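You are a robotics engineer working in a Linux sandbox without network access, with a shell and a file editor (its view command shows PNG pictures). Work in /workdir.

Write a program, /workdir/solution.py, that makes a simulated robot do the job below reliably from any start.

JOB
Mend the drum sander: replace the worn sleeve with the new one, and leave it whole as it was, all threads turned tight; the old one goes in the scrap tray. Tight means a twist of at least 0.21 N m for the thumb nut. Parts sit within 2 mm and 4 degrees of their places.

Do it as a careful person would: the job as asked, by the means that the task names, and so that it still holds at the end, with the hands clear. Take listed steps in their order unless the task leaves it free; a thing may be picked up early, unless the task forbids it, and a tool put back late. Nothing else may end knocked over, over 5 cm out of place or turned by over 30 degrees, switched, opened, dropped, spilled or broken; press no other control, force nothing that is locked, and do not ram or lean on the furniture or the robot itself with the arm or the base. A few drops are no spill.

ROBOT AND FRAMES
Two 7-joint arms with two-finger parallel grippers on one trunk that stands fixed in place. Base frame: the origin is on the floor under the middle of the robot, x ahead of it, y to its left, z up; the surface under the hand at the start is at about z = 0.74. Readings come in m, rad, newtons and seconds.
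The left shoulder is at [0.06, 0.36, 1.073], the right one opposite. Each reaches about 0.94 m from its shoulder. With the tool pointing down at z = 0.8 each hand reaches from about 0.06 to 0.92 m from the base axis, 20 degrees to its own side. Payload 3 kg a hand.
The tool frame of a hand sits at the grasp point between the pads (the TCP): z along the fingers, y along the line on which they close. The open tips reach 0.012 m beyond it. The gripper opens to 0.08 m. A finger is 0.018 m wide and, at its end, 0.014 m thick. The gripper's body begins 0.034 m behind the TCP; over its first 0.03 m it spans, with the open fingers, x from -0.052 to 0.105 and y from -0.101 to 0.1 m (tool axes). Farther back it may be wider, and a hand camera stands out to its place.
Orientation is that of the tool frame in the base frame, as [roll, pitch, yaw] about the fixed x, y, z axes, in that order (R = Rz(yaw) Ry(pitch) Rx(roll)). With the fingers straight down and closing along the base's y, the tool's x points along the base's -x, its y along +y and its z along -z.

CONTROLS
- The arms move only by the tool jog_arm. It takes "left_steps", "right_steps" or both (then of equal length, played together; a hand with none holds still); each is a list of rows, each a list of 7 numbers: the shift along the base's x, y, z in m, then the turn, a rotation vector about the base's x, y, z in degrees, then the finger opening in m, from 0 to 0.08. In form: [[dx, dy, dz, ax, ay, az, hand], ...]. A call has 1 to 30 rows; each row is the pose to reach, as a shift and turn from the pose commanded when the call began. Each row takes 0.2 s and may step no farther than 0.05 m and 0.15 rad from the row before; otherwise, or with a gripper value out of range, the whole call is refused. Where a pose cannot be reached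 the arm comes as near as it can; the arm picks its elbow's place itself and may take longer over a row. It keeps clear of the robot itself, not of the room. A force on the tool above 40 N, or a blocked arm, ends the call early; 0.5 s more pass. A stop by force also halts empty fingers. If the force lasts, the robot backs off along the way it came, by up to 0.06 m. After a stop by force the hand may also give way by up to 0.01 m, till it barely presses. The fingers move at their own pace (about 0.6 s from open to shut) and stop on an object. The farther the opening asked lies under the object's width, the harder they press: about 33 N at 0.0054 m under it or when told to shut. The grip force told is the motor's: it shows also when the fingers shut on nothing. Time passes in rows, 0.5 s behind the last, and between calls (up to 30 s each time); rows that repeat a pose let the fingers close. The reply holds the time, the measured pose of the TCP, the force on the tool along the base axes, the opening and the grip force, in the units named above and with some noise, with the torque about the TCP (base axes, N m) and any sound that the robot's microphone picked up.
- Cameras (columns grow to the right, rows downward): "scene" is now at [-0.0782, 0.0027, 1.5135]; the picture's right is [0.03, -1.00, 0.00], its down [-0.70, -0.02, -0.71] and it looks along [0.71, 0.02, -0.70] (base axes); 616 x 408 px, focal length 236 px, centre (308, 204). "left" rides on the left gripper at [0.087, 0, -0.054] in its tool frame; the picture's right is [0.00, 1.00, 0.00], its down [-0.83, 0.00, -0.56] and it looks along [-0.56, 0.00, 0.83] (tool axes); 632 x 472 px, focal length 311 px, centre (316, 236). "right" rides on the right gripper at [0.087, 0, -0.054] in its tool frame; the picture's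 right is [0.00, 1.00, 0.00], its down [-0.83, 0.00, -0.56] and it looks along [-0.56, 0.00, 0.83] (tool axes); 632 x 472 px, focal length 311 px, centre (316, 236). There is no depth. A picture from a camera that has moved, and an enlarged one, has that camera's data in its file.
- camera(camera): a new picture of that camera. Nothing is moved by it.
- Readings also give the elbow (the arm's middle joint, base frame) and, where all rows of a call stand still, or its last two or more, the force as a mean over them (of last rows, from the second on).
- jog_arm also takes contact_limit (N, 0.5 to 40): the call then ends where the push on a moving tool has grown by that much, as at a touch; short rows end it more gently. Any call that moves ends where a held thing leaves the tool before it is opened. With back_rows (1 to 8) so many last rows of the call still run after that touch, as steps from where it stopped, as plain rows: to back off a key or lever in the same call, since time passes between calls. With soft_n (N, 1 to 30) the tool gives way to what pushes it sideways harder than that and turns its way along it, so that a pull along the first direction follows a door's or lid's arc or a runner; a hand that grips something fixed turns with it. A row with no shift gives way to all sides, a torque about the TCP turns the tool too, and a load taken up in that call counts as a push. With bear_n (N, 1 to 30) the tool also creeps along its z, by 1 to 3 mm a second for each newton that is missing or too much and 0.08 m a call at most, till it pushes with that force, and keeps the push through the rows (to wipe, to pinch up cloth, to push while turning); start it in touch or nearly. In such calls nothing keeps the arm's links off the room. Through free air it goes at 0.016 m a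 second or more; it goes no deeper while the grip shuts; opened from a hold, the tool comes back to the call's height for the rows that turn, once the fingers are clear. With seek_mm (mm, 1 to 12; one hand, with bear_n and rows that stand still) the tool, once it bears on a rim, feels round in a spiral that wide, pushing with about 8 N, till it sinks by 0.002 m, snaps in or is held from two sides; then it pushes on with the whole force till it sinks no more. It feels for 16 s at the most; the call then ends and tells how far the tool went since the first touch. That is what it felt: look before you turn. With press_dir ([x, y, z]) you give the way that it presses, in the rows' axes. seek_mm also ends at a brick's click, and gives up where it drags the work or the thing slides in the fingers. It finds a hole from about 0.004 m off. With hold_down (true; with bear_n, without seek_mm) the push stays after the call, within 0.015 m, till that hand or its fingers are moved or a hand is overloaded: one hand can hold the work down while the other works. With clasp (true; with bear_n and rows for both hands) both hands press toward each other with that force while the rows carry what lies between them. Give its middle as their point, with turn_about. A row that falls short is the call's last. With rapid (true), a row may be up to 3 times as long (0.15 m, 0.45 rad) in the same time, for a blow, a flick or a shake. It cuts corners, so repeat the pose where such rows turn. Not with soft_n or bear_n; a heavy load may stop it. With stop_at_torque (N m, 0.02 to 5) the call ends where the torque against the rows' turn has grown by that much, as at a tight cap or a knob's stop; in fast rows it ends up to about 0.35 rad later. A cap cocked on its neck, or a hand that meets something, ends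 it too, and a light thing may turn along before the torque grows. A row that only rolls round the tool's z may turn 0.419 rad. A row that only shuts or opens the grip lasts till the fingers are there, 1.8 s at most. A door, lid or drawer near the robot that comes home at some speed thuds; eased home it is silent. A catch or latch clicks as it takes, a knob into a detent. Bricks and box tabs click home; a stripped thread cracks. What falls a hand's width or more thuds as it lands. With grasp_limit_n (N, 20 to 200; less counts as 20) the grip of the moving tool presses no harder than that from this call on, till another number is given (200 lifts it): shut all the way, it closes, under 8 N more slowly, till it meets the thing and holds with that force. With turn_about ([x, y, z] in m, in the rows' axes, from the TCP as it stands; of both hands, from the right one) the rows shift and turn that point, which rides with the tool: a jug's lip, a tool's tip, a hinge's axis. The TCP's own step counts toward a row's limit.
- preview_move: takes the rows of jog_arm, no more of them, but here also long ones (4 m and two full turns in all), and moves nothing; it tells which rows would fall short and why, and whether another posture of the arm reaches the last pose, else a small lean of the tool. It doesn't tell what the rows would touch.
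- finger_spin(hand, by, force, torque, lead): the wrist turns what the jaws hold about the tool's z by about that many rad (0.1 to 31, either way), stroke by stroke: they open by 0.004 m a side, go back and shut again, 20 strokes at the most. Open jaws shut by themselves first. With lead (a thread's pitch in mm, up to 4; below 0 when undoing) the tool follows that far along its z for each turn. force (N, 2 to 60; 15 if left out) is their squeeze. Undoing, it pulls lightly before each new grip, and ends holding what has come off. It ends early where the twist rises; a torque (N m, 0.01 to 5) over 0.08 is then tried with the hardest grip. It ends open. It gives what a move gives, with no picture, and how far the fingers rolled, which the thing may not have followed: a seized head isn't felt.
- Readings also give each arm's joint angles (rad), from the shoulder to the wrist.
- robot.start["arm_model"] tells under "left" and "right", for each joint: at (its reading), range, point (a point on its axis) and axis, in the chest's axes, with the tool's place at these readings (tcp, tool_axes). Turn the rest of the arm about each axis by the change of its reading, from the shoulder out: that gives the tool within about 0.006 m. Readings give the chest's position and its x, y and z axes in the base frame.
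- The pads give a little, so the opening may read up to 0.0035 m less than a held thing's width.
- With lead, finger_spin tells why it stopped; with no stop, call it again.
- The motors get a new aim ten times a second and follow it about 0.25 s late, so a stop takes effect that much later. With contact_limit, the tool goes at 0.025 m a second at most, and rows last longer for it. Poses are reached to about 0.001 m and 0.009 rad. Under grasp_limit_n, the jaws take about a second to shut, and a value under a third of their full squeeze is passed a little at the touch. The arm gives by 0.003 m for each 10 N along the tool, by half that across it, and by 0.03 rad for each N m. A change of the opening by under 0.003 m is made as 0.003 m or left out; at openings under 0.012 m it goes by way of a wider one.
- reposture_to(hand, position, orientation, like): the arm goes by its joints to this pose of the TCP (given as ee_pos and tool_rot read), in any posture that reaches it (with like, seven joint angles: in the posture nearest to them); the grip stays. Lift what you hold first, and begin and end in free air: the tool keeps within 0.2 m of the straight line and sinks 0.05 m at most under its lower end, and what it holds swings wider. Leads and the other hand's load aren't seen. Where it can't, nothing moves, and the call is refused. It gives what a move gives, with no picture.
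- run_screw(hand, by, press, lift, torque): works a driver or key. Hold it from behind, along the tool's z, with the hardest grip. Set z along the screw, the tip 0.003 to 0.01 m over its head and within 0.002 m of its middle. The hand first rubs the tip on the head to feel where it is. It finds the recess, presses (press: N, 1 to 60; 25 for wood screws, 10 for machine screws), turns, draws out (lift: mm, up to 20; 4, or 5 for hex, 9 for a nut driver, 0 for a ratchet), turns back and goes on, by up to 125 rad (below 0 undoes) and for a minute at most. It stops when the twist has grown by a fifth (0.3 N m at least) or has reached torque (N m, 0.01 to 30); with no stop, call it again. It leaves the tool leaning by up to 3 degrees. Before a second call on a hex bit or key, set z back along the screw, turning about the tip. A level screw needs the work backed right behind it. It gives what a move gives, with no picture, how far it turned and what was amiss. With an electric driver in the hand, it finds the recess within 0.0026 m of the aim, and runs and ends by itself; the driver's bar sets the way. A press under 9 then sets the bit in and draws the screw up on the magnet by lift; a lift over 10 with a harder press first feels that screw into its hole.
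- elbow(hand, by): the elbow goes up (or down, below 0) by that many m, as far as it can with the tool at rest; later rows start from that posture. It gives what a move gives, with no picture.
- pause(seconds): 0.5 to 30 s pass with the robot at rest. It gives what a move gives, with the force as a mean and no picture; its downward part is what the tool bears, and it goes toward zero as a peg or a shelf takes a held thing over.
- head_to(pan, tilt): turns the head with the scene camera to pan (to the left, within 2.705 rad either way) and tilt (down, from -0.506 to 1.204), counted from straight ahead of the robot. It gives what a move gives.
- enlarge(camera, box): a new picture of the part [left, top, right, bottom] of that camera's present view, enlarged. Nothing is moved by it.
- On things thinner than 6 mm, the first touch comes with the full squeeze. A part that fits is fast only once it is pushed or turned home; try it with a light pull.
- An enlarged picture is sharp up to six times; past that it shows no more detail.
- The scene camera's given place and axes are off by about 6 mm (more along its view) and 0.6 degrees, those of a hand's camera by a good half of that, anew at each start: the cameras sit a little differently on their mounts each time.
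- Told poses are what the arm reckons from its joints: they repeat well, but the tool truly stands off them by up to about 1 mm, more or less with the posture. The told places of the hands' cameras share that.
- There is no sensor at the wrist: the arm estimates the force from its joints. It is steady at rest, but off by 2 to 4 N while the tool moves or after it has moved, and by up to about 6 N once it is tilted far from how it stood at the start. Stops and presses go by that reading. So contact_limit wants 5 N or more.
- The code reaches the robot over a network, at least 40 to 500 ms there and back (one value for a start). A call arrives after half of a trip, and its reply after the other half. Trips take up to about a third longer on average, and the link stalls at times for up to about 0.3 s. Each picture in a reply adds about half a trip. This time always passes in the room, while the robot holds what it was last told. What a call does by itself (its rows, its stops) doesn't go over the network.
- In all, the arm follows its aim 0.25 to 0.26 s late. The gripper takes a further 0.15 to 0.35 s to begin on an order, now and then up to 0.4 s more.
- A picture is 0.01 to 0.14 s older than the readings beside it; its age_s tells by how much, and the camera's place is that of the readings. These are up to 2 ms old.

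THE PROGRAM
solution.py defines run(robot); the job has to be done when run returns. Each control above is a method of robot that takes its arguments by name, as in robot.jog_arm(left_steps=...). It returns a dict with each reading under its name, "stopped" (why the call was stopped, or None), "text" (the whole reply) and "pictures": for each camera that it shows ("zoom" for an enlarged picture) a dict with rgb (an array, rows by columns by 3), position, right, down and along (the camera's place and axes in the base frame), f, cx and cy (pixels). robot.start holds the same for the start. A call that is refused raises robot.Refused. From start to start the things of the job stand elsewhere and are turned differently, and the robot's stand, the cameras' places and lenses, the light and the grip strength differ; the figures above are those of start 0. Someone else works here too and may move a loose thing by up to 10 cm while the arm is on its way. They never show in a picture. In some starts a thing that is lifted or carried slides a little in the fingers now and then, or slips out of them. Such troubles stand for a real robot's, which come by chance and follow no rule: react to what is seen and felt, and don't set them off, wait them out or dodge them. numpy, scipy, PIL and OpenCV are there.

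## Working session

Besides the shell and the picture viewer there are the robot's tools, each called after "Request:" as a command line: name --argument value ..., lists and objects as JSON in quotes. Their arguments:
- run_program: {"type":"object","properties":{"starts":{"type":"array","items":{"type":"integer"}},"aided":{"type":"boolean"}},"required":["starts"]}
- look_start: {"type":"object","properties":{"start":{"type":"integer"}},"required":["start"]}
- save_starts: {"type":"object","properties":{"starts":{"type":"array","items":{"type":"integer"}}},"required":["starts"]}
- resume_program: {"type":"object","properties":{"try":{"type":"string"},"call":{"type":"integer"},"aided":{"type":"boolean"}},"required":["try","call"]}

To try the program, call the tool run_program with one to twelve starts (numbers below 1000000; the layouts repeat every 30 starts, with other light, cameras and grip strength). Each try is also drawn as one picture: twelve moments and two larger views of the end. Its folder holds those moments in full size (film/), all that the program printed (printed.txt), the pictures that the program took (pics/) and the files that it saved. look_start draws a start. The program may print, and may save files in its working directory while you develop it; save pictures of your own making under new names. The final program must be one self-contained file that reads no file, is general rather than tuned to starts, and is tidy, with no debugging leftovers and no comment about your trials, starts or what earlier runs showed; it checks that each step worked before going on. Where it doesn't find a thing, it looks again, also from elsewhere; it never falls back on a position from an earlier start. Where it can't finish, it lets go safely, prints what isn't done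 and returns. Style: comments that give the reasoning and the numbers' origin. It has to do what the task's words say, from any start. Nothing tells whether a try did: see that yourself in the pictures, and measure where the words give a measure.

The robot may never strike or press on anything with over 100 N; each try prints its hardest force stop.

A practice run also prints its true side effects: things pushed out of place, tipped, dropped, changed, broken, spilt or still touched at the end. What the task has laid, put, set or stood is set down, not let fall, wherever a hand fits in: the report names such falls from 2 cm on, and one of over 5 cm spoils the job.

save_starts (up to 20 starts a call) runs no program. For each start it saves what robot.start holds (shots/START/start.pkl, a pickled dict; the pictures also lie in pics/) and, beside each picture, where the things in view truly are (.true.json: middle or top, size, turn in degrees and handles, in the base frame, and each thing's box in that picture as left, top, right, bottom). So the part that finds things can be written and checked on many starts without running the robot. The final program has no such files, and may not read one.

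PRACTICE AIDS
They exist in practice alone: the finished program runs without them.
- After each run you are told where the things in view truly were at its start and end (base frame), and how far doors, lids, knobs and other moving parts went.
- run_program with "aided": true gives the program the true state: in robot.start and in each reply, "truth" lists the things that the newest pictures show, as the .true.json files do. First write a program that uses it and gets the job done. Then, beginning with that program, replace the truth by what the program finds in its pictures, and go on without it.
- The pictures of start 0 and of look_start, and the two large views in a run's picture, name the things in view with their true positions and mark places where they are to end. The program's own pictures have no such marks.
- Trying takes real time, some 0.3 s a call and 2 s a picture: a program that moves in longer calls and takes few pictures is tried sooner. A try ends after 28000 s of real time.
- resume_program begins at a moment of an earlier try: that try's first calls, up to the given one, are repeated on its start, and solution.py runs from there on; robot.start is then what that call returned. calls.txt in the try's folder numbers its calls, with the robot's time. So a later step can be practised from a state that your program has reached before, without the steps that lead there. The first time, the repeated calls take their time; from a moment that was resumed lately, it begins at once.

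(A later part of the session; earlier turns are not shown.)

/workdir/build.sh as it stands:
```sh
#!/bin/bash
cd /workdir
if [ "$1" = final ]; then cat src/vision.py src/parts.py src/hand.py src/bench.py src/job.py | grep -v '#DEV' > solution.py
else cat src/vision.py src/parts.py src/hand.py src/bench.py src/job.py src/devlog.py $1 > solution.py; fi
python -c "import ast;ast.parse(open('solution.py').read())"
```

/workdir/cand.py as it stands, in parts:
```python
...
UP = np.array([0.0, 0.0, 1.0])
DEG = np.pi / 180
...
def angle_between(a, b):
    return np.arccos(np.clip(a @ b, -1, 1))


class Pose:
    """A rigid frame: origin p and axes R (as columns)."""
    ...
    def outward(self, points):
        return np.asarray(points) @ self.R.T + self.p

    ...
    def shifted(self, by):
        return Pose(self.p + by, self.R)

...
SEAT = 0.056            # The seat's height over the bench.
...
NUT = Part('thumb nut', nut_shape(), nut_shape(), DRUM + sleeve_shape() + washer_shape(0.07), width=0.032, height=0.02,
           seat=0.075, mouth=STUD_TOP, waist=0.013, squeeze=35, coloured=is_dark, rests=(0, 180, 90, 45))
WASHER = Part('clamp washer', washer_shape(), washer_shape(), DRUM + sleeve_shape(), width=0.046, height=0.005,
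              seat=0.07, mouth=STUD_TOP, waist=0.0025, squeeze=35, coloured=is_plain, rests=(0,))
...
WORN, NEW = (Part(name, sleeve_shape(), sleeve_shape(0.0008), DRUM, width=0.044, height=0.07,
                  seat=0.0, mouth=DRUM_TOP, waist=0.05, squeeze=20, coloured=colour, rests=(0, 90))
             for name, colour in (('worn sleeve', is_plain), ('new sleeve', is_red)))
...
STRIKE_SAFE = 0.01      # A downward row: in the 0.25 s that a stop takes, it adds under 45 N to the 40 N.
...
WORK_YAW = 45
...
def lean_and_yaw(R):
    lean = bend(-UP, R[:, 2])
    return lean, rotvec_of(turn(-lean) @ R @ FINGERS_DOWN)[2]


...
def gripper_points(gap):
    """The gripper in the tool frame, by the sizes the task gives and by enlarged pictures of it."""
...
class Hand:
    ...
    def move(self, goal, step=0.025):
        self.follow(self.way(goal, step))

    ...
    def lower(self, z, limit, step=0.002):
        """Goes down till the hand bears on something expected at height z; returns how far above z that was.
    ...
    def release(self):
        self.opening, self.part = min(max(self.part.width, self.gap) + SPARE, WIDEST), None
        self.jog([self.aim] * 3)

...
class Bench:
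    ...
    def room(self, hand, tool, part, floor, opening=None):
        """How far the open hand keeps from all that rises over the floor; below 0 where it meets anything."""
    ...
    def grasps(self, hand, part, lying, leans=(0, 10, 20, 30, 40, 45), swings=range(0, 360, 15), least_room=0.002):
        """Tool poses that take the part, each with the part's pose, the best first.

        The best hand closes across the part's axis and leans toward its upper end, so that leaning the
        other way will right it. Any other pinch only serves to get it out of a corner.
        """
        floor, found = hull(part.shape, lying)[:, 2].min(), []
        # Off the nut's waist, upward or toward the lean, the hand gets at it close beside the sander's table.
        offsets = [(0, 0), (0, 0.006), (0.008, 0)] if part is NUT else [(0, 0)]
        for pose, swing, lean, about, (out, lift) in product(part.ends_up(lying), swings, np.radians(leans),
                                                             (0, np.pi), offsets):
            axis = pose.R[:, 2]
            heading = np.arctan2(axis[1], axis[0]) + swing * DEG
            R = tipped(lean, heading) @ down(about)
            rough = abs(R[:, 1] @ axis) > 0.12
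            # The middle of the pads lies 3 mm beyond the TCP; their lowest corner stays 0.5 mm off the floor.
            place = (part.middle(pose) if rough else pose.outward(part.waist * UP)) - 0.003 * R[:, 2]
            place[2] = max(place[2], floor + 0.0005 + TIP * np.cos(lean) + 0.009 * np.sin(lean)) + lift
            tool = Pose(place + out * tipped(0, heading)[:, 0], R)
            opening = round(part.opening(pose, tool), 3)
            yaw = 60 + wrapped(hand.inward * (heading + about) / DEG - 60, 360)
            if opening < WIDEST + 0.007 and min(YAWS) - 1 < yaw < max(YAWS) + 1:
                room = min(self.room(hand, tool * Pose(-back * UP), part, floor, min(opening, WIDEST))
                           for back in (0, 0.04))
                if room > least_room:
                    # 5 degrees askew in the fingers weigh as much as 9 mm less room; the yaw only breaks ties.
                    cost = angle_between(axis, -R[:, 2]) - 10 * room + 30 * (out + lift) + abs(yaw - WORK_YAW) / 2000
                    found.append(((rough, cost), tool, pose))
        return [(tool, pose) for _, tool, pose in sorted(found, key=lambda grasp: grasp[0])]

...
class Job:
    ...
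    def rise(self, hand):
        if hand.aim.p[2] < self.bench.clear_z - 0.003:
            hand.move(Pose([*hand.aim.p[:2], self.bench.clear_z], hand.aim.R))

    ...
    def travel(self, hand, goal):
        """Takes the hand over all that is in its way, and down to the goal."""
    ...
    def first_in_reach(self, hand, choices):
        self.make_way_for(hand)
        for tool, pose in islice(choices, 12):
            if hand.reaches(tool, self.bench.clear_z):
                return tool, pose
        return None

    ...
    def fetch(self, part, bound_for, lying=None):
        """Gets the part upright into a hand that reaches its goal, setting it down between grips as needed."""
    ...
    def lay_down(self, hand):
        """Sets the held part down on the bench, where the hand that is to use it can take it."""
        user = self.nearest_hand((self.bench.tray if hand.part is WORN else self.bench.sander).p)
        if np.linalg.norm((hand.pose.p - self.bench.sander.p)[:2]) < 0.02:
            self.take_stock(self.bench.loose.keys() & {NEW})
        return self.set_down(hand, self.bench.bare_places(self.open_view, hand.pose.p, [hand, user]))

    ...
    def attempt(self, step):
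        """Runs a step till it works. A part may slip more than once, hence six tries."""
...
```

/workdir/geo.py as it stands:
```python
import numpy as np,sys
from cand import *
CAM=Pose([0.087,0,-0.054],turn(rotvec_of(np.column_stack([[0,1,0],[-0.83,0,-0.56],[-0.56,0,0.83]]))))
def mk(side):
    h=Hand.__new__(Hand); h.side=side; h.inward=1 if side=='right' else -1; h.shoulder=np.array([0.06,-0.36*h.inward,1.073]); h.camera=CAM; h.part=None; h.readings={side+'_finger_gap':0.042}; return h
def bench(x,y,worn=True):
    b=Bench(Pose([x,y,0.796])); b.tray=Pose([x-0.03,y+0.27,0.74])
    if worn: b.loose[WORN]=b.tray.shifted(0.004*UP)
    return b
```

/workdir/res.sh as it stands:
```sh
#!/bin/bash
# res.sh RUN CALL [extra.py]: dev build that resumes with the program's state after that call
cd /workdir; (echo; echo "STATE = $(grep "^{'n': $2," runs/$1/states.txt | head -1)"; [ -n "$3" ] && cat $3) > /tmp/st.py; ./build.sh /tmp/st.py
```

```bash
cd /workdir && python - <<'EOF'
s=open('src/bench.py').read()
old=s[s.index("        # Off the nut's waist"):s.index("        for pose, swing, lean, about, (out, lift)")]
new='''        # A little off a low part's waist, sideways or upward, the hand gets at it close beside the sander's table.
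        offsets = [(0, 0)] + {NUT: [(0, 0.006), (0.008, 0)], WASHER: [(0.005, 0), (-0.005, 0)]}.get(part, [])
'''
s=s.replace(old,new)
old=s[s.index("                    # 5 degrees askew"):s.index("                    found.append(((rough, cost)")]
new='''                    # 5 degrees askew in the fingers weigh as much as 9 mm less room; the yaw only breaks ties.
                    cost = (angle_between(axis, -R[:, 2]) - 10 * room + 30 * np.hypot(out, lift)
                            + abs(yaw - WORK_YAW) / 2000)
'''
s=s.replace(old,new)
open('src/bench.py','w').write(s)
EOF
cat src/{vision,parts,hand,bench,job}.py | grep -v '#DEV' > cand.py
cat > t38.py <<'EOF'
from geo import *
import time
b=bench(0.7,0.095); h=mk('left')
for part in (WASHER,NUT,NEW):
  for xy in ((-0.13,0.15),(-0.049,0.139),(-0.02,0.12)):
    t=time.time(); g=b.grasps(h,part,Pose(b.sander.p+[*xy,-SEAT]))
    print(part.name,xy,len(g),'%.1fs'%(time.time()-t),[( (np.round(lean_and_yaw(T.R)[0][:2]/DEG)).tolist(),round(lean_and_yaw(T.R)[1]/DEG),(T.p-P.p).round(3).tolist(),round(b.room(h,T,part,0.74),4)) for T,P in g[:2]])
print(len(gripper_points(0.06)))
EOF
python t38.py; ./build.sh
```

```text
clamp washer (-0.13, 0.15) 251 2.3s [([0.0, -0.0], -90, [0.0, 0.0, 0.012], 0.02), ([0.0, -0.0], -90, [0.0, 0.0, 0.012], 0.02)]
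clamp washer (-0.049, 0.139) 20 2.3s [([0.0, -0.0], -75, [0.0, 0.0, 0.012], np.float64(0.0045)), ([0.0, -0.0], -75, [0.0, 0.0, 0.012], np.float64(0.0045))]
clamp washer (-0.02, 0.12) 2 2.3s [([0.0, -0.0], -90, [0.0, 0.005, 0.012], np.float64(0.0045)), ([0.0, -0.0], -90, [0.0, 0.005, 0.012], np.float64(0.0045))]
thumb nut (-0.13, 0.15) 281 2.3s [([0.0, -0.0], -90, [0.0, 0.0, 0.016], 0.02), ([0.0, -0.0], -90, [0.0, 0.0, 0.016], 0.02)]
thumb nut (-0.049, 0.139) 37 2.3s [([0.0, -0.0], -75, [0.0, 0.0, 0.016], np.float64(0.008)), ([0.0, -0.0], -75, [0.0, 0.0, 0.016], np.float64(0.008))]
thumb nut (-0.02, 0.12) 6 2.3s [([0.0, -0.0], -90, [0.0, 0.0, 0.022], np.float64(0.004)), ([0.0, -0.0], -90, [0.0, 0.0, 0.022], np.float64(0.004))]
new sleeve (-0.13, 0.15) 201 0.8s [([0.0, -0.0], -45, [0.0, 0.0, 0.053], 0.02), ([0.0, -0.0], -45, [0.0, 0.0, 0.053], 0.02)]
new sleeve (-0.049, 0.139) 70 0.8s [([0.0, -0.0], -105, [0.0, 0.0, 0.053], np.float64(0.0191)), ([0.0, -0.0], -105, [0.0, 0.0, 0.053], np.float64(0.0191))]
new sleeve (-0.02, 0.12) 17 0.8s [([0.0, -0.0], -90, [0.0, 0.0, 0.053], np.float64(0.015)), ([0.0, -0.0], -90, [0.0, 0.0, 0.053], np.float64(0.015))]
2250
```

Request:
run_program --starts '[621,622,600,607]'

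```text
start 621: the program ran to its end; ended at 915 s after 282 calls; force stops 0; side effects: none; picture: runs/053_start621/film.png
truly, at the start (base frame, m): new sleeve middle [0.648, -0.146, 0.775], turned -92.0 degrees; clamp washer middle [0.7, 0.095, 0.868], turned -90.0 degrees; thumb nut middle [0.7, 0.095, 0.881], turned -90.0 degrees; worn sleeve middle [0.7, 0.095, 0.831], turned -90.0 degrees; scrap tray top [0.67, 0.365, 0.744], turned -90.0 degrees; scrap tray middle [0.67, 0.365, 0.755], turned -90.0 degrees; drum sander middle [0.727, 0.095, 0.813], turned -90.0 degrees
truly, at the end (base frame, m): new sleeve middle [0.699, 0.096, 0.831], turned -81.0 degrees; clamp washer middle [0.699, 0.095, 0.868], turned -69.0 degrees; thumb nut middle [0.699, 0.095, 0.881], turned -94.0 degrees; worn sleeve middle [0.671, 0.366, 0.779], turned -75.0 degrees; scrap tray top [0.67, 0.365, 0.744], turned -90.0 degrees; scrap tray middle [0.67, 0.365, 0.755], turned -90.0 degrees
truly, parts that move: white mailer tuck flap turns from 90 (shut) to 0 (open) degrees: -0 at the start, -0 to -0 on the way, -0 at the end; white mailer lid turns from 90 (shut) to 0 (open) degrees: -0 at the start, -0 to -0 on the way, -0 at the end; white mailer left lid wing turns from 90 (shut) to 0 (open) degrees: 0 at the start, 0 to 0 on the way, 0 at the end; white mailer right lid wing turns from 90 (shut) to 0 (open) degrees: 0 at the start, 0 to 0 on the way, 0 at the end; white mailer back wall turns from 90 (shut) to 0 (open) degrees: -0 at the start, -0 to -0 on the way, -0 at the end; white mailer left back ear turns from 90 (shut) to 0 (open) degrees: 0 at the start, 0 to 0 on the way, 0 at the end; white mailer right back ear turns from 90 (shut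) to 0 (open) degrees: 0 at the start, 0 to 0 on the way, 0 at the end; white mailer left inner wall turns from 90 (shut) to 0 (open) degrees: 0 at the start, 0 to 0 on the way, 0 at the end
Trouble: the new sleeve has slid in the fingers
Done: the new sleeve is on, the thumb nut is tight, and the worn sleeve is in the scrap tray.

start 622: the program ran to its end; ended at 859 s after 248 calls; force stops 0; side effects: none; picture: runs/053_start622/film.png
truly, at the start (base frame, m): new sleeve middle [0.492, -0.199, 0.775], turned 95.0 degrees; clamp washer middle [0.65, -0.105, 0.868], turned -90.0 degrees; thumb nut middle [0.65, -0.105, 0.881], turned -90.0 degrees; worn sleeve middle [0.65, -0.105, 0.831], turned -90.0 degrees; scrap tray top [0.62, 0.165, 0.744], turned -90.0 degrees; scrap tray middle [0.62, 0.165, 0.755], turned -90.0 degrees; drum sander middle [0.677, -0.105, 0.813], turned -90.0 degrees; sander leaflet middle [0.824, 0.294, 0.873], turned -89.0 degrees; mailer leaflet middle [0.833, -0.495, 0.873], turned 90.0 degrees
truly, at the end (base frame, m): new sleeve middle [0.65, -0.104, 0.831], turned 92.0 degrees; clamp washer middle [0.649, -0.104, 0.868], turned -98.0 degrees; thumb nut middle [0.649, -0.105, 0.881], turned -171.0 degrees; worn sleeve middle [0.622, 0.165, 0.779], turned -75.0 degrees; scrap tray top [0.62, 0.165, 0.744], turned -90.0 degrees
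truly, parts that move: white mailer tuck flap turns from 90 (shut) to 0 (open) degrees: -0 at the start, -0 to -0 on the way, -0 at the end; white mailer lid turns from 90 (shut) to 0 (open) degrees: -0 at the start, -0 to -0 on the way, -0 at the end; white mailer left lid wing turns from 90 (shut) to 0 (open) degrees: 0 at the start, 0 to 0 on the way, 0 at the end; white mailer right lid wing turns from 90 (shut) to 0 (open) degrees: 0 at the start, 0 to 0 on the way, 0 at the end; white mailer back wall turns from 90 (shut) to 0 (open) degrees: -0 at the start, -0 to -0 on the way, -0 at the end; white mailer left back ear turns from 90 (shut) to 0 (open) degrees: 0 at the start, 0 to 0 on the way, 0 at the end; white mailer right back ear turns from 90 (shut) to 0 (open) degrees: 0 at the start, 0 to 0 on the way, 0 at the end; white mailer left inner wall turns from 90 (shut) to 0 (open) degrees: 0 at the start, 0 to 0 on the way, 0 at the end
Done: the new sleeve is on, the thumb nut is tight, and the worn sleeve is in the scrap tray.

start 600: the program ran to its end; ended at 878 s after 248 calls; force stops 0; side effects: none; picture: runs/053_start600/film.png
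truly, at the start (base frame, m): new sleeve middle [0.597, -0.259, 0.775], turned 171.0 degrees; clamp washer middle [0.65, -0.005, 0.868], turned -90.0 degrees; thumb nut middle [0.65, -0.005, 0.881], turned -90.0 degrees; worn sleeve middle [0.65, -0.005, 0.831], turned -90.0 degrees; scrap tray top [0.62, 0.265, 0.744], turned -90.0 degrees; drum sander middle [0.677, -0.005, 0.813], turned -90.0 degrees; scrap tray middle [0.62, 0.265, 0.755], turned -90.0 degrees; mailer leaflet middle [0.833, -0.395, 0.873], turned 90.0 degrees
truly, at the end (base frame, m): new sleeve middle [0.65, -0.005, 0.831], turned 165.0 degrees; clamp washer middle [0.65, -0.005, 0.868], turned 174.0 degrees; thumb nut middle [0.65, -0.005, 0.881], turned -70.0 degrees; worn sleeve middle [0.621, 0.264, 0.779], turned -75.0 degrees; scrap tray top [0.62, 0.265, 0.744], turned -90.0 degrees; scrap tray middle [0.62, 0.265, 0.755], turned -90.0 degrees
truly, parts that move: white mailer tuck flap turns from 90 (shut) to 0 (open) degrees: -0 at the start, -0 to -0 on the way, -0 at the end; white mailer lid turns from 90 (shut) to 0 (open) degrees: -0 at the start, -0 to -0 on the way, -0 at the end; white mailer left lid wing turns from 90 (shut) to 0 (open) degrees: 0 at the start, 0 to 0 on the way, 0 at the end; white mailer right lid wing turns from 90 (shut) to 0 (open) degrees: 0 at the start, 0 to 0 on the way, 0 at the end; white mailer back wall turns from 90 (shut) to 0 (open) degrees: -0 at the start, -0 to -0 on the way, -0 at the end; white mailer left back ear turns from 90 (shut) to 0 (open) degrees: 0 at the start, 0 to 0 on the way, 0 at the end; white mailer right back ear turns from 90 (shut) to 0 (open) degrees: 0 at the start, 0 to 0 on the way, 0 at the end
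Done: the new sleeve is on, the thumb nut is tight, and the worn sleeve is in the scrap tray.

start 607: the program ran to its end; ended at 944 s after 301 calls; force stops 0; side effects: none; picture: runs/053_start607/film.png
truly, at the start (base frame, m): new sleeve middle [0.574, -0.368, 0.775], turned 0.0 degrees; clamp washer middle [0.7, -0.105, 0.868], turned -90.0 degrees; thumb nut middle [0.7, -0.105, 0.881], turned -90.0 degrees; worn sleeve middle [0.7, -0.105, 0.831], turned -90.0 degrees; scrap tray top [0.67, 0.165, 0.744], turned -90.0 degrees; scrap tray middle [0.67, 0.165, 0.755], turned -90.0 degrees; sander leaflet middle [0.86, 0.274, 0.873], turned -86.0 degrees; drum sander middle [0.727, -0.105, 0.813], turned -90.0 degrees
truly, at the end (base frame, m): new sleeve middle [0.699, -0.105, 0.831], turned -7.0 degrees; clamp washer middle [0.7, -0.105, 0.868], turned -85.0 degrees; thumb nut middle [0.7, -0.105, 0.881], turned 94.0 degrees; worn sleeve middle [0.676, 0.161, 0.779], turned 28.0 degrees; scrap tray top [0.67, 0.165, 0.744], turned -90.0 degrees
truly, parts that move: white mailer tuck flap turns from 90 (shut) to 0 (open) degrees: -0 at the start, -0 to -0 on the way, -0 at the end; white mailer lid turns from 90 (shut) to 0 (open) degrees: -0 at the start, -0 to -0 on the way, -0 at the end; white mailer left lid wing turns from 90 (shut) to 0 (open) degrees: 0 at the start, 0 to 0 on the way, 0 at the end; white mailer right lid wing turns from 90 (shut) to 0 (open) degrees: 0 at the start, 0 to 0 on the way, 0 at the end; white mailer back wall turns from 90 (shut) to 0 (open) degrees: -0 at the start, -0 to -0 on the way, -0 at the end; white mailer left back ear turns from 90 (shut) to 0 (open) degrees: 0 at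 the start, 0 to 0 on the way, 0 at the end; white mailer right back ear turns from 90 (shut) to 0 (open) degrees: 0 at the start, 0 to 0 on the way, 0 at the end; white mailer left inner wall turns from 90 (shut) to 0 (open) degrees: 0 at the start, 0 to 0 on the way, 0 at the end
Trouble: stopped in row 13 (right hand): the held thing left the tool; the commanded pose is now the measured one
Done: the new sleeve is on, the thumb nut is tight, and the worn sleeve is in the scrap tray.
```

```bash
cd /workdir && grep -n "STEP" runs/053_start621/log.txt runs/053_start607/log.txt; cat > x_tight.py <<'EOF'


def prelude(job, steps):
    b = job.bench
    def stage(part, x, y):
        target = Pose(b.sander.outward([x, y, -SEAT]))
        hand = job.active if job.active and job.active.part is part else job.fetch(part, b.sander.p)
        g = job.first_in_reach(hand, b.grasps(hand, part, target, [0]))
        if not g:
            print('cannot stage', part.name, x, y); return
        tool = Pose(R=g[0].R); tool.p = target.p - (tool * hand.held).p
        job.travel(hand, tool.shifted(0.02 * UP))
        hand.lower(tool.p[2], 6); hand.release(); hand.move(hand.aim.shifted(0.04 * UP), STRIKE_SAFE); job.rise(hand)
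        b.loose[part] = Pose(b.sander.outward([-0.14, np.sign(y) * 0.15, -SEAT]))
        dbg('STAGED', part.name, x, y)
        t = job.robot.pause(seconds=0.5)['clock']
        ok = job.attempt(lambda: job.fetch(part, b.sander.p))
        print(part.name, x, y, 'fetched' if ok else 'FAILED', round(job.robot.pause(seconds=0.5)['clock'] - t), job.active.held.p.round(4))
    for part, places in PLACES:
        for x, y in places:
            job.attempt(lambda: stage(part, x, y))
        if job.active.part: job.attempt(lambda: job.lay_down(job.active))
    return steps
EOF
cp x_tight.py /tmp/x1.py; echo "PLACES = [(NUT, [(-0.03, 0.125), (0.0, 0.15)]), (WASHER, [(-0.049, 0.139), (-0.04, 0.175), (-0.035, 0.128), (-0.01, 0.16), (0.0, 0.13), (-0.02, 0.121), (0.03, -0.135)])]" >> /tmp/x1.py
```

```text
runs/053_start621/log.txt:1:[3] STEP find the sander
runs/053_start621/log.txt:41:[41] STEP take off the thumb nut
runs/053_start621/log.txt:79:[78] STEP take off the washer
runs/053_start621/log.txt:103:[101] STEP put the worn sleeve in the scrap tray
runs/053_start621/log.txt:135:[133] STEP put on the new sleeve
runs/053_start621/log.txt:194:[192] STEP put on the washer
runs/053_start621/log.txt:223:[219] STEP screw the thumb nut tight
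runs/053_start621/log.txt:286:[280] STEP take the hands clear
runs/053_start607/log.txt:1:[3] STEP find the sander
runs/053_start607/log.txt:41:[41] STEP take off the thumb nut
runs/053_start607/log.txt:80:[79] STEP take off the washer
runs/053_start607/log.txt:104:[102] STEP put the worn sleeve in the scrap tray
runs/053_start607/log.txt:137:[135] STEP put on the new sleeve
runs/053_start607/log.txt:164:[161] STEP put on the washer
runs/053_start607/log.txt:193:[188] STEP screw the thumb nut tight
runs/053_start607/log.txt:302:[299] STEP take the hands clear
```

```bash
cd /workdir && ./res.sh 053_start621 192 /tmp/x1.py && tail -32 solution.py | cut -c1-150 | head -5
```

```text
    return prelude(job, steps)


def prelude(job, steps):
    job.let_go()
```

Request:
resume_program --try "053_start621" --call 192

```text
start 621: the program crashed; ended at 754 s after 94 calls; force stops 0; side effects: none; picture: runs/054_start621/film.png
truly, at the start (base frame, m): new sleeve middle [0.648, -0.146, 0.775], turned -92.0 degrees; clamp washer middle [0.7, 0.095, 0.868], turned -90.0 degrees; thumb nut middle [0.7, 0.095, 0.881], turned -90.0 degrees; worn sleeve middle [0.7, 0.095, 0.831], turned -90.0 degrees; scrap tray top [0.67, 0.365, 0.744], turned -90.0 degrees; scrap tray middle [0.67, 0.365, 0.755], turned -90.0 degrees; drum sander middle [0.727, 0.095, 0.813], turned -90.0 degrees
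truly, at the end (base frame, m): new sleeve middle [0.7, 0.096, 0.831], turned -79.0 degrees; clamp washer middle [0.575, 0.255, 0.742], turned -120.0 degrees; thumb nut middle [0.614, -0.054, 0.75], turned -46.0 degrees; worn sleeve middle [0.671, 0.366, 0.779], turned -75.0 degrees; scrap tray top [0.67, 0.365, 0.744], turned -90.0 degrees; drum sander middle [0.727, 0.095, 0.813], turned -90.0 degrees; mailer leaflet middle [0.883, -0.295, 0.873], turned 90.0 degrees; white mailer tuck flap middle [0.897, 0.125, 0.741], turned to -0.0 degrees (shut 90.0, open 0.0); white mailer left lid wing middle [0.976, 0.022, 0.741], turned to 0.0 degrees (shut 90.0, open 0.0)
truly, parts that move: white mailer tuck flap turns from 90 (shut) to 0 (open) degrees: -0 at the start, -0 to -0 on the way, -0 at the end; white mailer lid turns from 90 (shut) to 0 (open) degrees: -0 at the start, -0 to -0 on the way, -0 at the end; white mailer left lid wing turns from 90 (shut) to 0 (open) degrees: 0 at the start, 0 to 0 on the way, 0 at the end; white mailer right lid wing turns from 90 (shut) to 0 (open) degrees: 0 at the start, 0 to 0 on the way, 0 at the end; white mailer back wall turns from 90 (shut) to 0 (open) degrees: -0 at the start, -0 to -0 on the way, -0 at the end; white mailer left back ear turns from 90 (shut) to 0 (open) degrees: 0 at the start, 0 to 0 on the way, 0 at the end; white mailer right back ear turns from 90 (shut) to 0 (open) degrees: 0 at the start, 0 to 0 on the way, 0 at the end; white mailer left inner wall turns from 90 (shut) to 0 (open) degrees: 0 at the start, 0 to 0 on the way, 0 at the end
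thumb nut -0.03 0.125 fetched 36 [-0.0006 -0.0001  0.0157]
thumb nut 0.0 0.15 fetched 39 [ 0.0003 -0.0001  0.0222]
Trouble: stopped in row 11 (left hand): the held thing left the tool; the commanded pose is now the measured one
Traceback (most recent call last):
  File "solution.py", line 1573, in run
    steps = resumed(job, steps)  #DEV
  File "solution.py", line 1658, in resumed
    return prelude(job, steps)
  File "solution.py", line 1687, in prelude
    if job.active.part: job.attempt(lambda: job.lay_down(job.active))
                        ~~~~~~~~~~~^^^^^^^^^^^^^^^^^^^^^^^^^^^^^^^^^^
  File "solution.py", line 1549, in attempt
    step()
    ~~~~^^
  File "solution.py", line 1687, in <lambda>
    if job.active.part: job.attempt(lambda: job.lay_down(job.active))
                                            ~~~~~~~~~~~~^^^^^^^^^^^^
  File "solution.py", line 1338, in lay_down
    return self.set_down(hand, self.bench.bare_places(self.open_view, hand.pose.p, [hand, user]))
           ~~~~~~~~~~~~~^^^^^^^^^^^^^^^^^^^^^^^^^^^^^^^^^^^^^^^^^^^^^^^^^^^^^^^^^^^^^^^^^^^^^^^^^
  File "solution.py", line 1316, in set_down
    choice = self.first_in_reach(hand, self.bench.landings(hand, places))
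  File "solution.py", line 1053, in first_in_reach
    for tool, pose in islice(choices, 12):
                      ~~~~~~^^^^^^^^^^^^^
  File "solution.py", line 887, in landings
    tool = part.resting(R) * grip
           ^^^^^^^^^^^^
AttributeError: 'NoneType' object has no attribute 'resting'
```

```bash
cd /workdir && sed -i 's/        if job.active.part: job.attempt(lambda: job.lay_down(job.active))/        job.attempt(lambda: job.active.part and job.lay_down(job.active))/' x_tight.py && cp x_tight.py /tmp/x1.py; echo "PLACES = [(WASHER, [(-0.049, 0.139), (-0.04, 0.175), (-0.035, 0.128), (-0.01, 0.16), (0.0, 0.13), (-0.02, 0.125), (0.03, -0.135)])]" >> /tmp/x1.py; ./res.sh 053_start621 192 /tmp/x1.py
```

```text
(no output)
```

Request:
resume_program --try "053_start621" --call 192

```text
start 621: the program ran to its end; ended at 1391 s after 357 calls; force stops 0; side effects: none; picture: runs/055_start621/film.png
truly, at the start (base frame, m): new sleeve middle [0.648, -0.146, 0.775], turned -92.0 degrees; clamp washer middle [0.7, 0.095, 0.868], turned -90.0 degrees; thumb nut middle [0.7, 0.095, 0.881], turned -90.0 degrees; worn sleeve middle [0.7, 0.095, 0.831], turned -90.0 degrees; scrap tray top [0.67, 0.365, 0.744], turned -90.0 degrees; scrap tray middle [0.67, 0.365, 0.755], turned -90.0 degrees; drum sander middle [0.727, 0.095, 0.813], turned -90.0 degrees
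truly, at the end (base frame, m): new sleeve middle [0.7, 0.096, 0.831], turned -80.0 degrees; clamp washer middle [0.7, 0.095, 0.868], turned 124.0 degrees; thumb nut middle [0.7, 0.095, 0.881], turned -78.0 degrees; worn sleeve middle [0.671, 0.369, 0.779], turned -76.0 degrees; scrap tray top [0.67, 0.368, 0.744], turned -91.0 degrees; scrap tray middle [0.67, 0.368, 0.755], turned -91.0 degrees
truly, parts that move: white mailer tuck flap turns from 90 (shut) to 0 (open) degrees: -0 at the start, -0 to -0 on the way, -0 at the end; white mailer lid turns from 90 (shut) to 0 (open) degrees: -0 at the start, -0 to -0 on the way, -0 at the end; white mailer left lid wing turns from 90 (shut) to 0 (open) degrees: 0 at the start, 0 to 0 on the way, 0 at the end; white mailer right lid wing turns from 90 (shut) to 0 (open) degrees: 0 at the start, 0 to 0 on the way, 0 at the end; white mailer back wall turns from 90 (shut) to 0 (open) degrees: -0 at the start, -0 to -0 on the way, -0 at the end; white mailer left back ear turns from 90 (shut) to 0 (open) degrees: 0 at the start, 0 to 0 on the way, 0 at the end; white mailer right back ear turns from 90 (shut) to 0 (open) degrees: 0 at the start, 0 to 0 on the way, 0 at the end; white mailer right outer wall turns from 90 (shut) to 0 (open) degrees: 0 at the start, 0 to 0 on the way, 0 at the end
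clamp washer -0.049 0.139 fetched 28 [ 0.0001 -0.0001  0.0131]
clamp washer -0.04 0.175 fetched 36 [-0.0045 -0.0002  0.0129]
clamp washer -0.035 0.128 fetched 33 [0.     0.0001 0.0121]
Trouble: no hand gets at the clamp washer
clamp washer -0.01 0.16 fetched 57 [0.0054 0.0001 0.0125]
Trouble: stopped in row 9 (left hand): the held thing left the tool; the commanded pose is now the measured one
clamp washer 0.0 0.13 fetched 38 [0.0001 0.0001 0.0123]
clamp washer -0.02 0.125 fetched 36 [-0.0056  0.0005  0.0123]
clamp washer 0.03 -0.135 fetched 43 [ 0.001  -0.      0.0132]
Done: the new sleeve is on, the thumb nut is tight, and the worn sleeve is in the scrap tray.
```

```bash
cd /workdir && grep -n "STAGED\|TROUBLE\|search\|preview\|pick_up \|grip" runs/055_start621/log.txt | cut -c1-230 | head -90
```

```text
4:[201] search clamp washer [([0.575, 0.255, 0.743], 0, 0.88), ([0.575, 0.26, 0.743], 0, 0.15), ([0.584, 0.254, 0.743], 0, 0.11)] 
7:[205] pick_up clamp washer [ 0.0001  0.0004 -0.0001] 0.87 
8:[206] 602 l follow<move<pick_up [0.5751, 0.2546, 0.7676] lean [ 0.2 -0.1] yaw -101 F [0.2, 0.5, 2.1] Mz 0.0 gap 0.0608 0.1 
9:[207] 604 l feel<grip<pick_up [0.5748, 0.2554, 0.7546] lean [ 0.2 -0.1] yaw -101 F [0.5, -0.4, 0.8] Mz -0.12 gap 0.0608 0.1 
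10:[208] 605 l settle<grip<pick_up [0.5748, 0.2552, 0.7536] lean [ 0.2 -0.1] yaw -101 F [0.2, -0.1, 0.9] Mz -0.21 gap 0.0608 0.1 
11:[209] 606 l settle<grip<pick_up [0.5756, 0.2555, 0.7525] lean [ 0.2 -0.1] yaw -101 F [-0.2, 0.5, 0.7] Mz -0.05 gap 0.0608 0.1 
12:[210] 607 l settle<grip<pick_up [0.5756, 0.2555, 0.7526] lean [ 0.2 -0.1] yaw -101 F [-0.2, 0.6, 0.6] Mz -0.07 gap 0.0608 0.1 
13:[211] 609 l shut<grip<pick_up [0.5758, 0.2544, 0.7526] lean [ 0.2 -0.1] yaw -101 F [-0.4, 0.2, 1.0] Mz 0.01 gap 0.0416 32.0 
14:[212] 610 l follow<move<pick_up [0.575, 0.2546, 0.7781] lean [ 0.2 -0.1] yaw -101 F [0.5, 0.6, -0.3] Mz -0.08 gap 0.0416 32.0 
22:[220] STAGED clamp washer -0.049 0.139
24:[223] search clamp washer [([0.602, 0.247, 0.763], 68, 0.11), ([0.563, 0.234, 0.743], 0, 0.04), ([0.521, 0.212, 0.743], 0, 0.03)] 
25:[224] search clamp washer [([0.65, 0.234, 0.743], 0, 0.94), ([0.648, 0.094, 0.795], 0, 0.58), ([0.895, 0.181, 0.743], 0, 0.56)] 
27:[226] search clamp washer [([0.65, 0.233, 0.743], 0, 0.88), ([0.645, 0.278, 0.743], 0, 0.21), ([0.645, 0.234, 0.743], 0, 0.15)] 
30:[230] pick_up clamp washer [-0.0001  0.0002 -0.0001] 0.89 
31:[231] 644 l follow<move<pick_up [0.6507, 0.2333, 0.7669] lean [0.2 0.3] yaw -72 F [0.4, 0.7, 0.4] Mz -0.04 gap 0.0597 0.0 
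32:[232] 646 l feel<grip<pick_up [0.6507, 0.2331, 0.7547] lean [0.2 0.3] yaw -72 F [-1.3, 1.6, 0.9] Mz 0.2 gap 0.0597 0.1 
33:[233] 647 l settle<grip<pick_up [0.6504, 0.2342, 0.7531] lean [0.2 0.3] yaw -72 F [0.4, 1.2, 1.4] Mz -0.07 gap 0.0597 0.0 
34:[234] 648 l settle<grip<pick_up [0.6502, 0.233, 0.7531] lean [0.2 0.3] yaw -72 F [0.1, 0.4, 0.5] Mz 0.05 gap 0.0597 0.0 
35:[235] 649 l settle<grip<pick_up [0.6502, 0.2331, 0.7531] lean [0.2 0.3] yaw -72 F [0.0, 0.5, 0.5] Mz 0.05 gap 0.0597 0.0 
36:[236] 651 l shut<grip<pick_up [0.6502, 0.2331, 0.7532] lean [0.  0.3] yaw -72 F [0.2, 0.4, 0.2] Mz 0.05 gap 0.0416 33.5 
37:[237] 652 l follow<move<pick_up [0.65, 0.2332, 0.778] lean [0.  0.2] yaw -72 F [0.5, 0.3, -0.5] Mz -0.07 gap 0.0416 33.5 
47:[248] STAGED clamp washer -0.04 0.175
49:[251] search clamp washer [([0.602, 0.246, 0.763], 69, 0.08), ([0.521, 0.212, 0.743], 0, 0.04), ([0.563, 0.234, 0.743], 0, 0.04)] 
50:[252] search clamp washer [([0.658, 0.27, 0.743], 0, 0.93), ([0.895, 0.181, 0.743], 0, 0.54), ([0.648, 0.097, 0.795], 0, 0.51)] 
54:[256] search clamp washer [([0.659, 0.269, 0.743], 0, 0.86), ([0.673, 0.281, 0.743], 0, 0.14), ([0.646, 0.224, 0.743], 0, 0.12)] 
57:[260] pick_up clamp washer [-0.0005  0.0004 -0.0001] 0.89 
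58:[261] 702 l follow<move<pick_up [0.6558, 0.2646, 0.7671] lean [ 0.1 -0.1] yaw 62 F [1.6, 1.5, 2.3] Mz -0.01 gap 0.0597 0.1 
59:[262] 704 l feel<grip<pick_up [0.6555, 0.265, 0.755] lean [0.1 0. ] yaw 62 F [0.3, 0.5, 0.8] Mz 0.0 gap 0.0597 0.0 
60:[263] 705 l settle<grip<pick_up [0.6554, 0.2651, 0.753] lean [ 0.1 -0.1] yaw 62 F [0.7, 0.0, -0.7] Mz 0.07 gap 0.0597 0.1 
61:[264] 706 l settle<grip<pick_up [0.6564, 0.264, 0.753] lean [ 0.1 -0.1] yaw 62 F [0.9, 0.5, 0.2] Mz 0.06 gap 0.0597 0.0 
62:[265] 707 l settle<grip<pick_up [0.6563, 0.265, 0.753] lean [ 0.1 -0.1] yaw 62 F [0.9, 0.6, 0.9] Mz 0.07 gap 0.0597 0.1 
63:[266] 709 l shut<grip<pick_up [0.6563, 0.265, 0.753] lean [0.1 0. ] yaw 62 F [0.6, 0.5, 0.9] Mz 0.07 gap 0.0416 34.0 
64:[267] 710 l follow<move<pick_up [0.6559, 0.2649, 0.7778] lean [0.2 0.1] yaw 62 F [0.1, -0.5, 1.4] Mz -0.03 gap 0.0416 34.3 
74:[278] STAGED clamp washer -0.035 0.128
76:[281] search clamp washer [([0.602, 0.275, 0.763], 69, 0.09), ([0.521, 0.212, 0.743], 0, 0.04), ([0.563, 0.233, 0.743], 0, 0.04)] 
77:[282] search clamp washer [([0.664, 0.223, 0.743], 0, 0.91), ([0.895, 0.181, 0.743], 0, 0.56), ([0.662, 0.098, 0.795], 0, 0.51)] 
81:[286] search clamp washer [([0.664, 0.223, 0.743], 0, 0.88), ([0.643, 0.18, 0.795], 0, 0.28), ([0.647, 0.265, 0.743], 0, 0.19)] 
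86:[292] pick_up clamp washer [-0.0002  0.      0.0001] 0.88 
87:[293] 760 l follow<move<pick_up [0.6636, 0.2226, 0.7671] lean [ 0.  -0.1] yaw -88 F [1.2, 0.0, -0.3] Mz -0.14 gap 0.0597 0.0 
88:[294] 762 l feel<grip<pick_up [0.6643, 0.2228, 0.7545] lean [ 0.  -0.1] yaw -88 F [0.5, 0.4, 0.7] Mz 0.07 gap 0.0597 0.1 
89:[295] 763 l settle<grip<pick_up [0.664, 0.2229, 0.7535] lean [ 0.  -0.1] yaw -88 F [1.4, -0.7, 0.2] Mz 0.1 gap 0.0597 0.0 
90:[296] 764 l settle<grip<pick_up [0.6641, 0.2229, 0.7525] lean [ 0.  -0.1] yaw -88 F [1.2, 0.0, 0.2] Mz 0.12 gap 0.0597 0.1 
91:[297] 766 l shut<grip<pick_up [0.6641, 0.2229, 0.7524] lean [ 0.  -0.1] yaw -88 F [1.1, -0.1, 0.2] Mz 0.13 gap 0.0416 33.7 
92:[298] 767 l follow<move<pick_up [0.6643, 0.2224, 0.7781] lean [ 0. -0.] yaw -88 F [-0.6, 1.0, 0.5] Mz -0.17 gap 0.0416 33.7 
102:[309] STAGED clamp washer -0.01 0.16
106:[314] search clamp washer [([0.602, 0.248, 0.763], 69, 0.1), ([0.602, 0.265, 0.763], 69, 0.08), ([0.563, 0.233, 0.743], 0, 0.04)] 
107:[315] search clamp washer [([0.689, 0.256, 0.743], 0, 0.89), ([0.895, 0.181, 0.743], 0, 0.55), ([0.647, 0.094, 0.795], 0, 0.46)] 
111:[319] search clamp washer [([0.689, 0.255, 0.743], 0, 0.88), ([0.647, 0.284, 0.743], 0, 0.21), ([0.692, 0.282, 0.743], 0, 0.21)] 
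115:[322] TROUBLE Trouble('no hand gets at the clamp washer')
120:[327] search clamp washer [([0.69, 0.255, 0.743], 0, 0.88), ([0.693, 0.283, 0.743], 0, 0.17), ([0.692, 0.273, 0.743], 0, 0.15)] 
125:[333] pick_up clamp washer [-0.0001  0.0001  0.0001] 0.88 
126:[334] 836 l follow<move<pick_up [0.6878, 0.2496, 0.7677] lean [0.1 0.1] yaw -103 F [-0.1, -0.6, 0.8] Mz -0.08 gap 0.0597 0.1 
127:[335] 838 l feel<grip<pick_up [0.6879, 0.2495, 0.7543] lean [0.1 0.1] yaw -103 F [0.0, -0.4, 0.8] Mz 0.12 gap 0.0597 0.0 
128:[336] 839 l settle<grip<pick_up [0.6879, 0.2497, 0.7535] lean [0.1 0.1] yaw -103 F [0.3, -0.2, 1.1] Mz 0.17 gap 0.0597 0.0 
129:[337] 840 l settle<grip<pick_up [0.689, 0.2505, 0.7536] lean [0.1 0.1] yaw -103 F [-0.1, -0.4, 1.7] Mz -0.03 gap 0.0597 0.1 
130:[338] 841 l settle<grip<pick_up [0.6877, 0.2496, 0.7524] lean [0.1 0.1] yaw -103 F [0.6, -0.1, 1.1] Mz -0.04 gap 0.0597 0.1 
131:[339] 843 l shut<grip<pick_up [0.6877, 0.2496, 0.7524] lean [0.1 0.1] yaw -103 F [0.7, -0.3, 1.0] Mz -0.05 gap 0.0418 33.9 
132:[340] 844 l follow<move<pick_up [0.6884, 0.2494, 0.7777] lean [0.  0.1] yaw -103 F [0.0, -0.6, 0.0] Mz -0.07 gap 0.0418 33.7 
135:[344] TROUBLE Trouble('stopped in row 9 (left hand): the held thing left the tool; the commanded pose is now the measured one')
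140:[349] search clamp washer [([0.625, 0.254, 0.743], 0, 0.87), ([0.62, 0.254, 0.743], 0, 0.17), ([0.647, 0.285, 0.743], 0, 0.15)] 
143:[353] pick_up clamp washer [-0.0002  0.0002 -0.0001] 0.93 
144:[354] 869 l follow<move<pick_up [0.6251, 0.2538, 0.7677] lean [ 0. -0.] yaw -87 F [1.5, -0.7, 1.8] Mz 0.02 gap 0.0602 0.0 
145:[355] 871 l feel<grip<pick_up [0.6249, 0.2537, 0.7548] lean [ 0. -0.] yaw -87 F [0.0, 0.3, 1.8] Mz 0.11 gap 0.0602 0.0 
146:[356] 872 l settle<grip<pick_up [0.6247, 0.2539, 0.7538] lean [ 0. -0.] yaw -87 F [-0.3, 0.7, 2.2] Mz 0.12 gap 0.0602 0.1 
147:[357] 873 l settle<grip<pick_up [0.6248, 0.2539, 0.7527] lean [ 0. -0.] yaw -87 F [0.6, 0.3, 1.3] Mz 0.0 gap 0.0602 0.0 
148:[358] 875 l shut<grip<pick_up [0.6248, 0.2539, 0.7527] lean [ 0. -0.] yaw -87 F [0.5, 0.3, 1.4] Mz -0.01 gap 0.0416 33.6 
149:[359] 876 l follow<move<pick_up [0.6246, 0.2534, 0.7776] lean [ 0. -0.] yaw -87 F [-0.8, -0.1, 0.5] Mz -0.19 gap 0.0416 33.4 
159:[369] STAGED clamp washer 0.0 0.13
163:[374] search clamp washer [([0.602, 0.248, 0.763], 68, 0.07), ([0.562, 0.233, 0.743], 0, 0.05), ([0.521, 0.213, 0.743], 0, 0.04)] 
164:[375] search clamp washer [([0.7, 0.225, 0.743], 0, 0.92), ([0.647, 0.095, 0.795], 0, 0.6), ([0.895, 0.181, 0.743], 0, 0.56)] 
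168:[379] search clamp washer [([0.7, 0.224, 0.743], 0, 0.9), ([0.692, 0.216, 0.743], 0, 0.19), ([0.692, 0.226, 0.743], 0, 0.18)] 
173:[385] pick_up clamp washer [-0.0003  0.0003 -0.0002] 0.83 
174:[386] 926 l follow<move<pick_up [0.6987, 0.2241, 0.7672] lean [-0.1  0.1] yaw -91 F [0.9, -1.1, 0.8] Mz -0.04 gap 0.0597 0.0 
175:[387] 928 l feel<grip<pick_up [0.699, 0.2244, 0.7546] lean [-0.1  0.1] yaw -91 F [0.6, -0.5, 2.5] Mz 0.23 gap 0.0597 0.1 
176:[388] 929 l settle<grip<pick_up [0.7001, 0.2244, 0.7537] lean [-0.1  0.1] yaw -91 F [0.9, -0.3, 1.8] Mz 0.1 gap 0.0597 0.0 
177:[389] 930 l settle<grip<pick_up [0.7002, 0.2245, 0.7525] lean [-0.1  0.1] yaw -91 F [0.9, -0.3, 2.0] Mz 0.02 gap 0.0597 0.0 
178:[390] 932 l shut<grip<pick_up [0.7002, 0.2245, 0.7525] lean [-0.1  0.1] yaw -91 F [0.9, -0.4, 1.9] Mz 0.02 gap 0.0416 33.2 
179:[391] 933 l follow<move<pick_up [0.7002, 0.2242, 0.7777] lean [-0.1  0.1] yaw -91 F [0.8, 0.7, -1.5] Mz -0.14 gap 0.0416 33.8 
189:[402] STAGED clamp washer -0.02 0.125
193:[407] search clamp washer [([0.602, 0.248, 0.763], 69, 0.1), ([0.521, 0.213, 0.743], 0, 0.04), ([0.563, 0.233, 0.743], 0, 0.03)] 
194:[408] search clamp washer [([0.678, 0.219, 0.743], 0, 0.91), ([0.895, 0.181, 0.743], 0, 0.56), ([0.581, -0.097, 0.743], 0, 0.52)] 
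198:[412] search clamp washer [([0.678, 0.219, 0.743], 0, 0.88), ([0.681, 0.222, 0.743], 0, 0.21), ([0.697, 0.221, 0.743], 0, 0.11)] 
203:[418] pick_up clamp washer [ 0.      0.0005 -0.0002] 0.85 
204:[419] 983 l follow<move<pick_up [0.6781, 0.225, 0.7668] lean [-0.  -0.1] yaw -91 F [0.8, 0.0, 1.1] Mz -0.03 gap 0.0597 0.0 
205:[420] 985 l feel<grip<pick_up [0.6778, 0.2248, 0.7547] lean [-0.  -0.1] yaw -91 F [0.5, -0.2, 1.1] Mz 0.2 gap 0.0597 0.2 
206:[421] 986 l settle<grip<pick_up [0.6785, 0.2248, 0.7535] lean [-0.  -0.1] yaw -91 F [-0.3, -0.3, 1.3] Mz 0.15 gap 0.0597 0.0 
207:[422] 987 l settle<grip<pick_up [0.6786, 0.2247, 0.7526] lean [-0.  -0.1] yaw -91 F [-0.8, -0.2, 1.3] Mz 0.15 gap 0.0597 0.0 
208:[423] 989 l shut<grip<pick_up [0.6786, 0.2247, 0.7527] lean [-0.  -0.1] yaw -91 F [-0.7, 0.0, 1.5] Mz 0.14 gap 0.0416 34.0 
209:[424] 990 l follow<move<pick_up [0.6784, 0.2248, 0.7774] lean [-0.  -0.1] yaw -91 F [-0.7, -0.7, -0.5] Mz -0.03 gap 0.0416 33.9 
218:[434] STAGED clamp washer 0.03 -0.135
```

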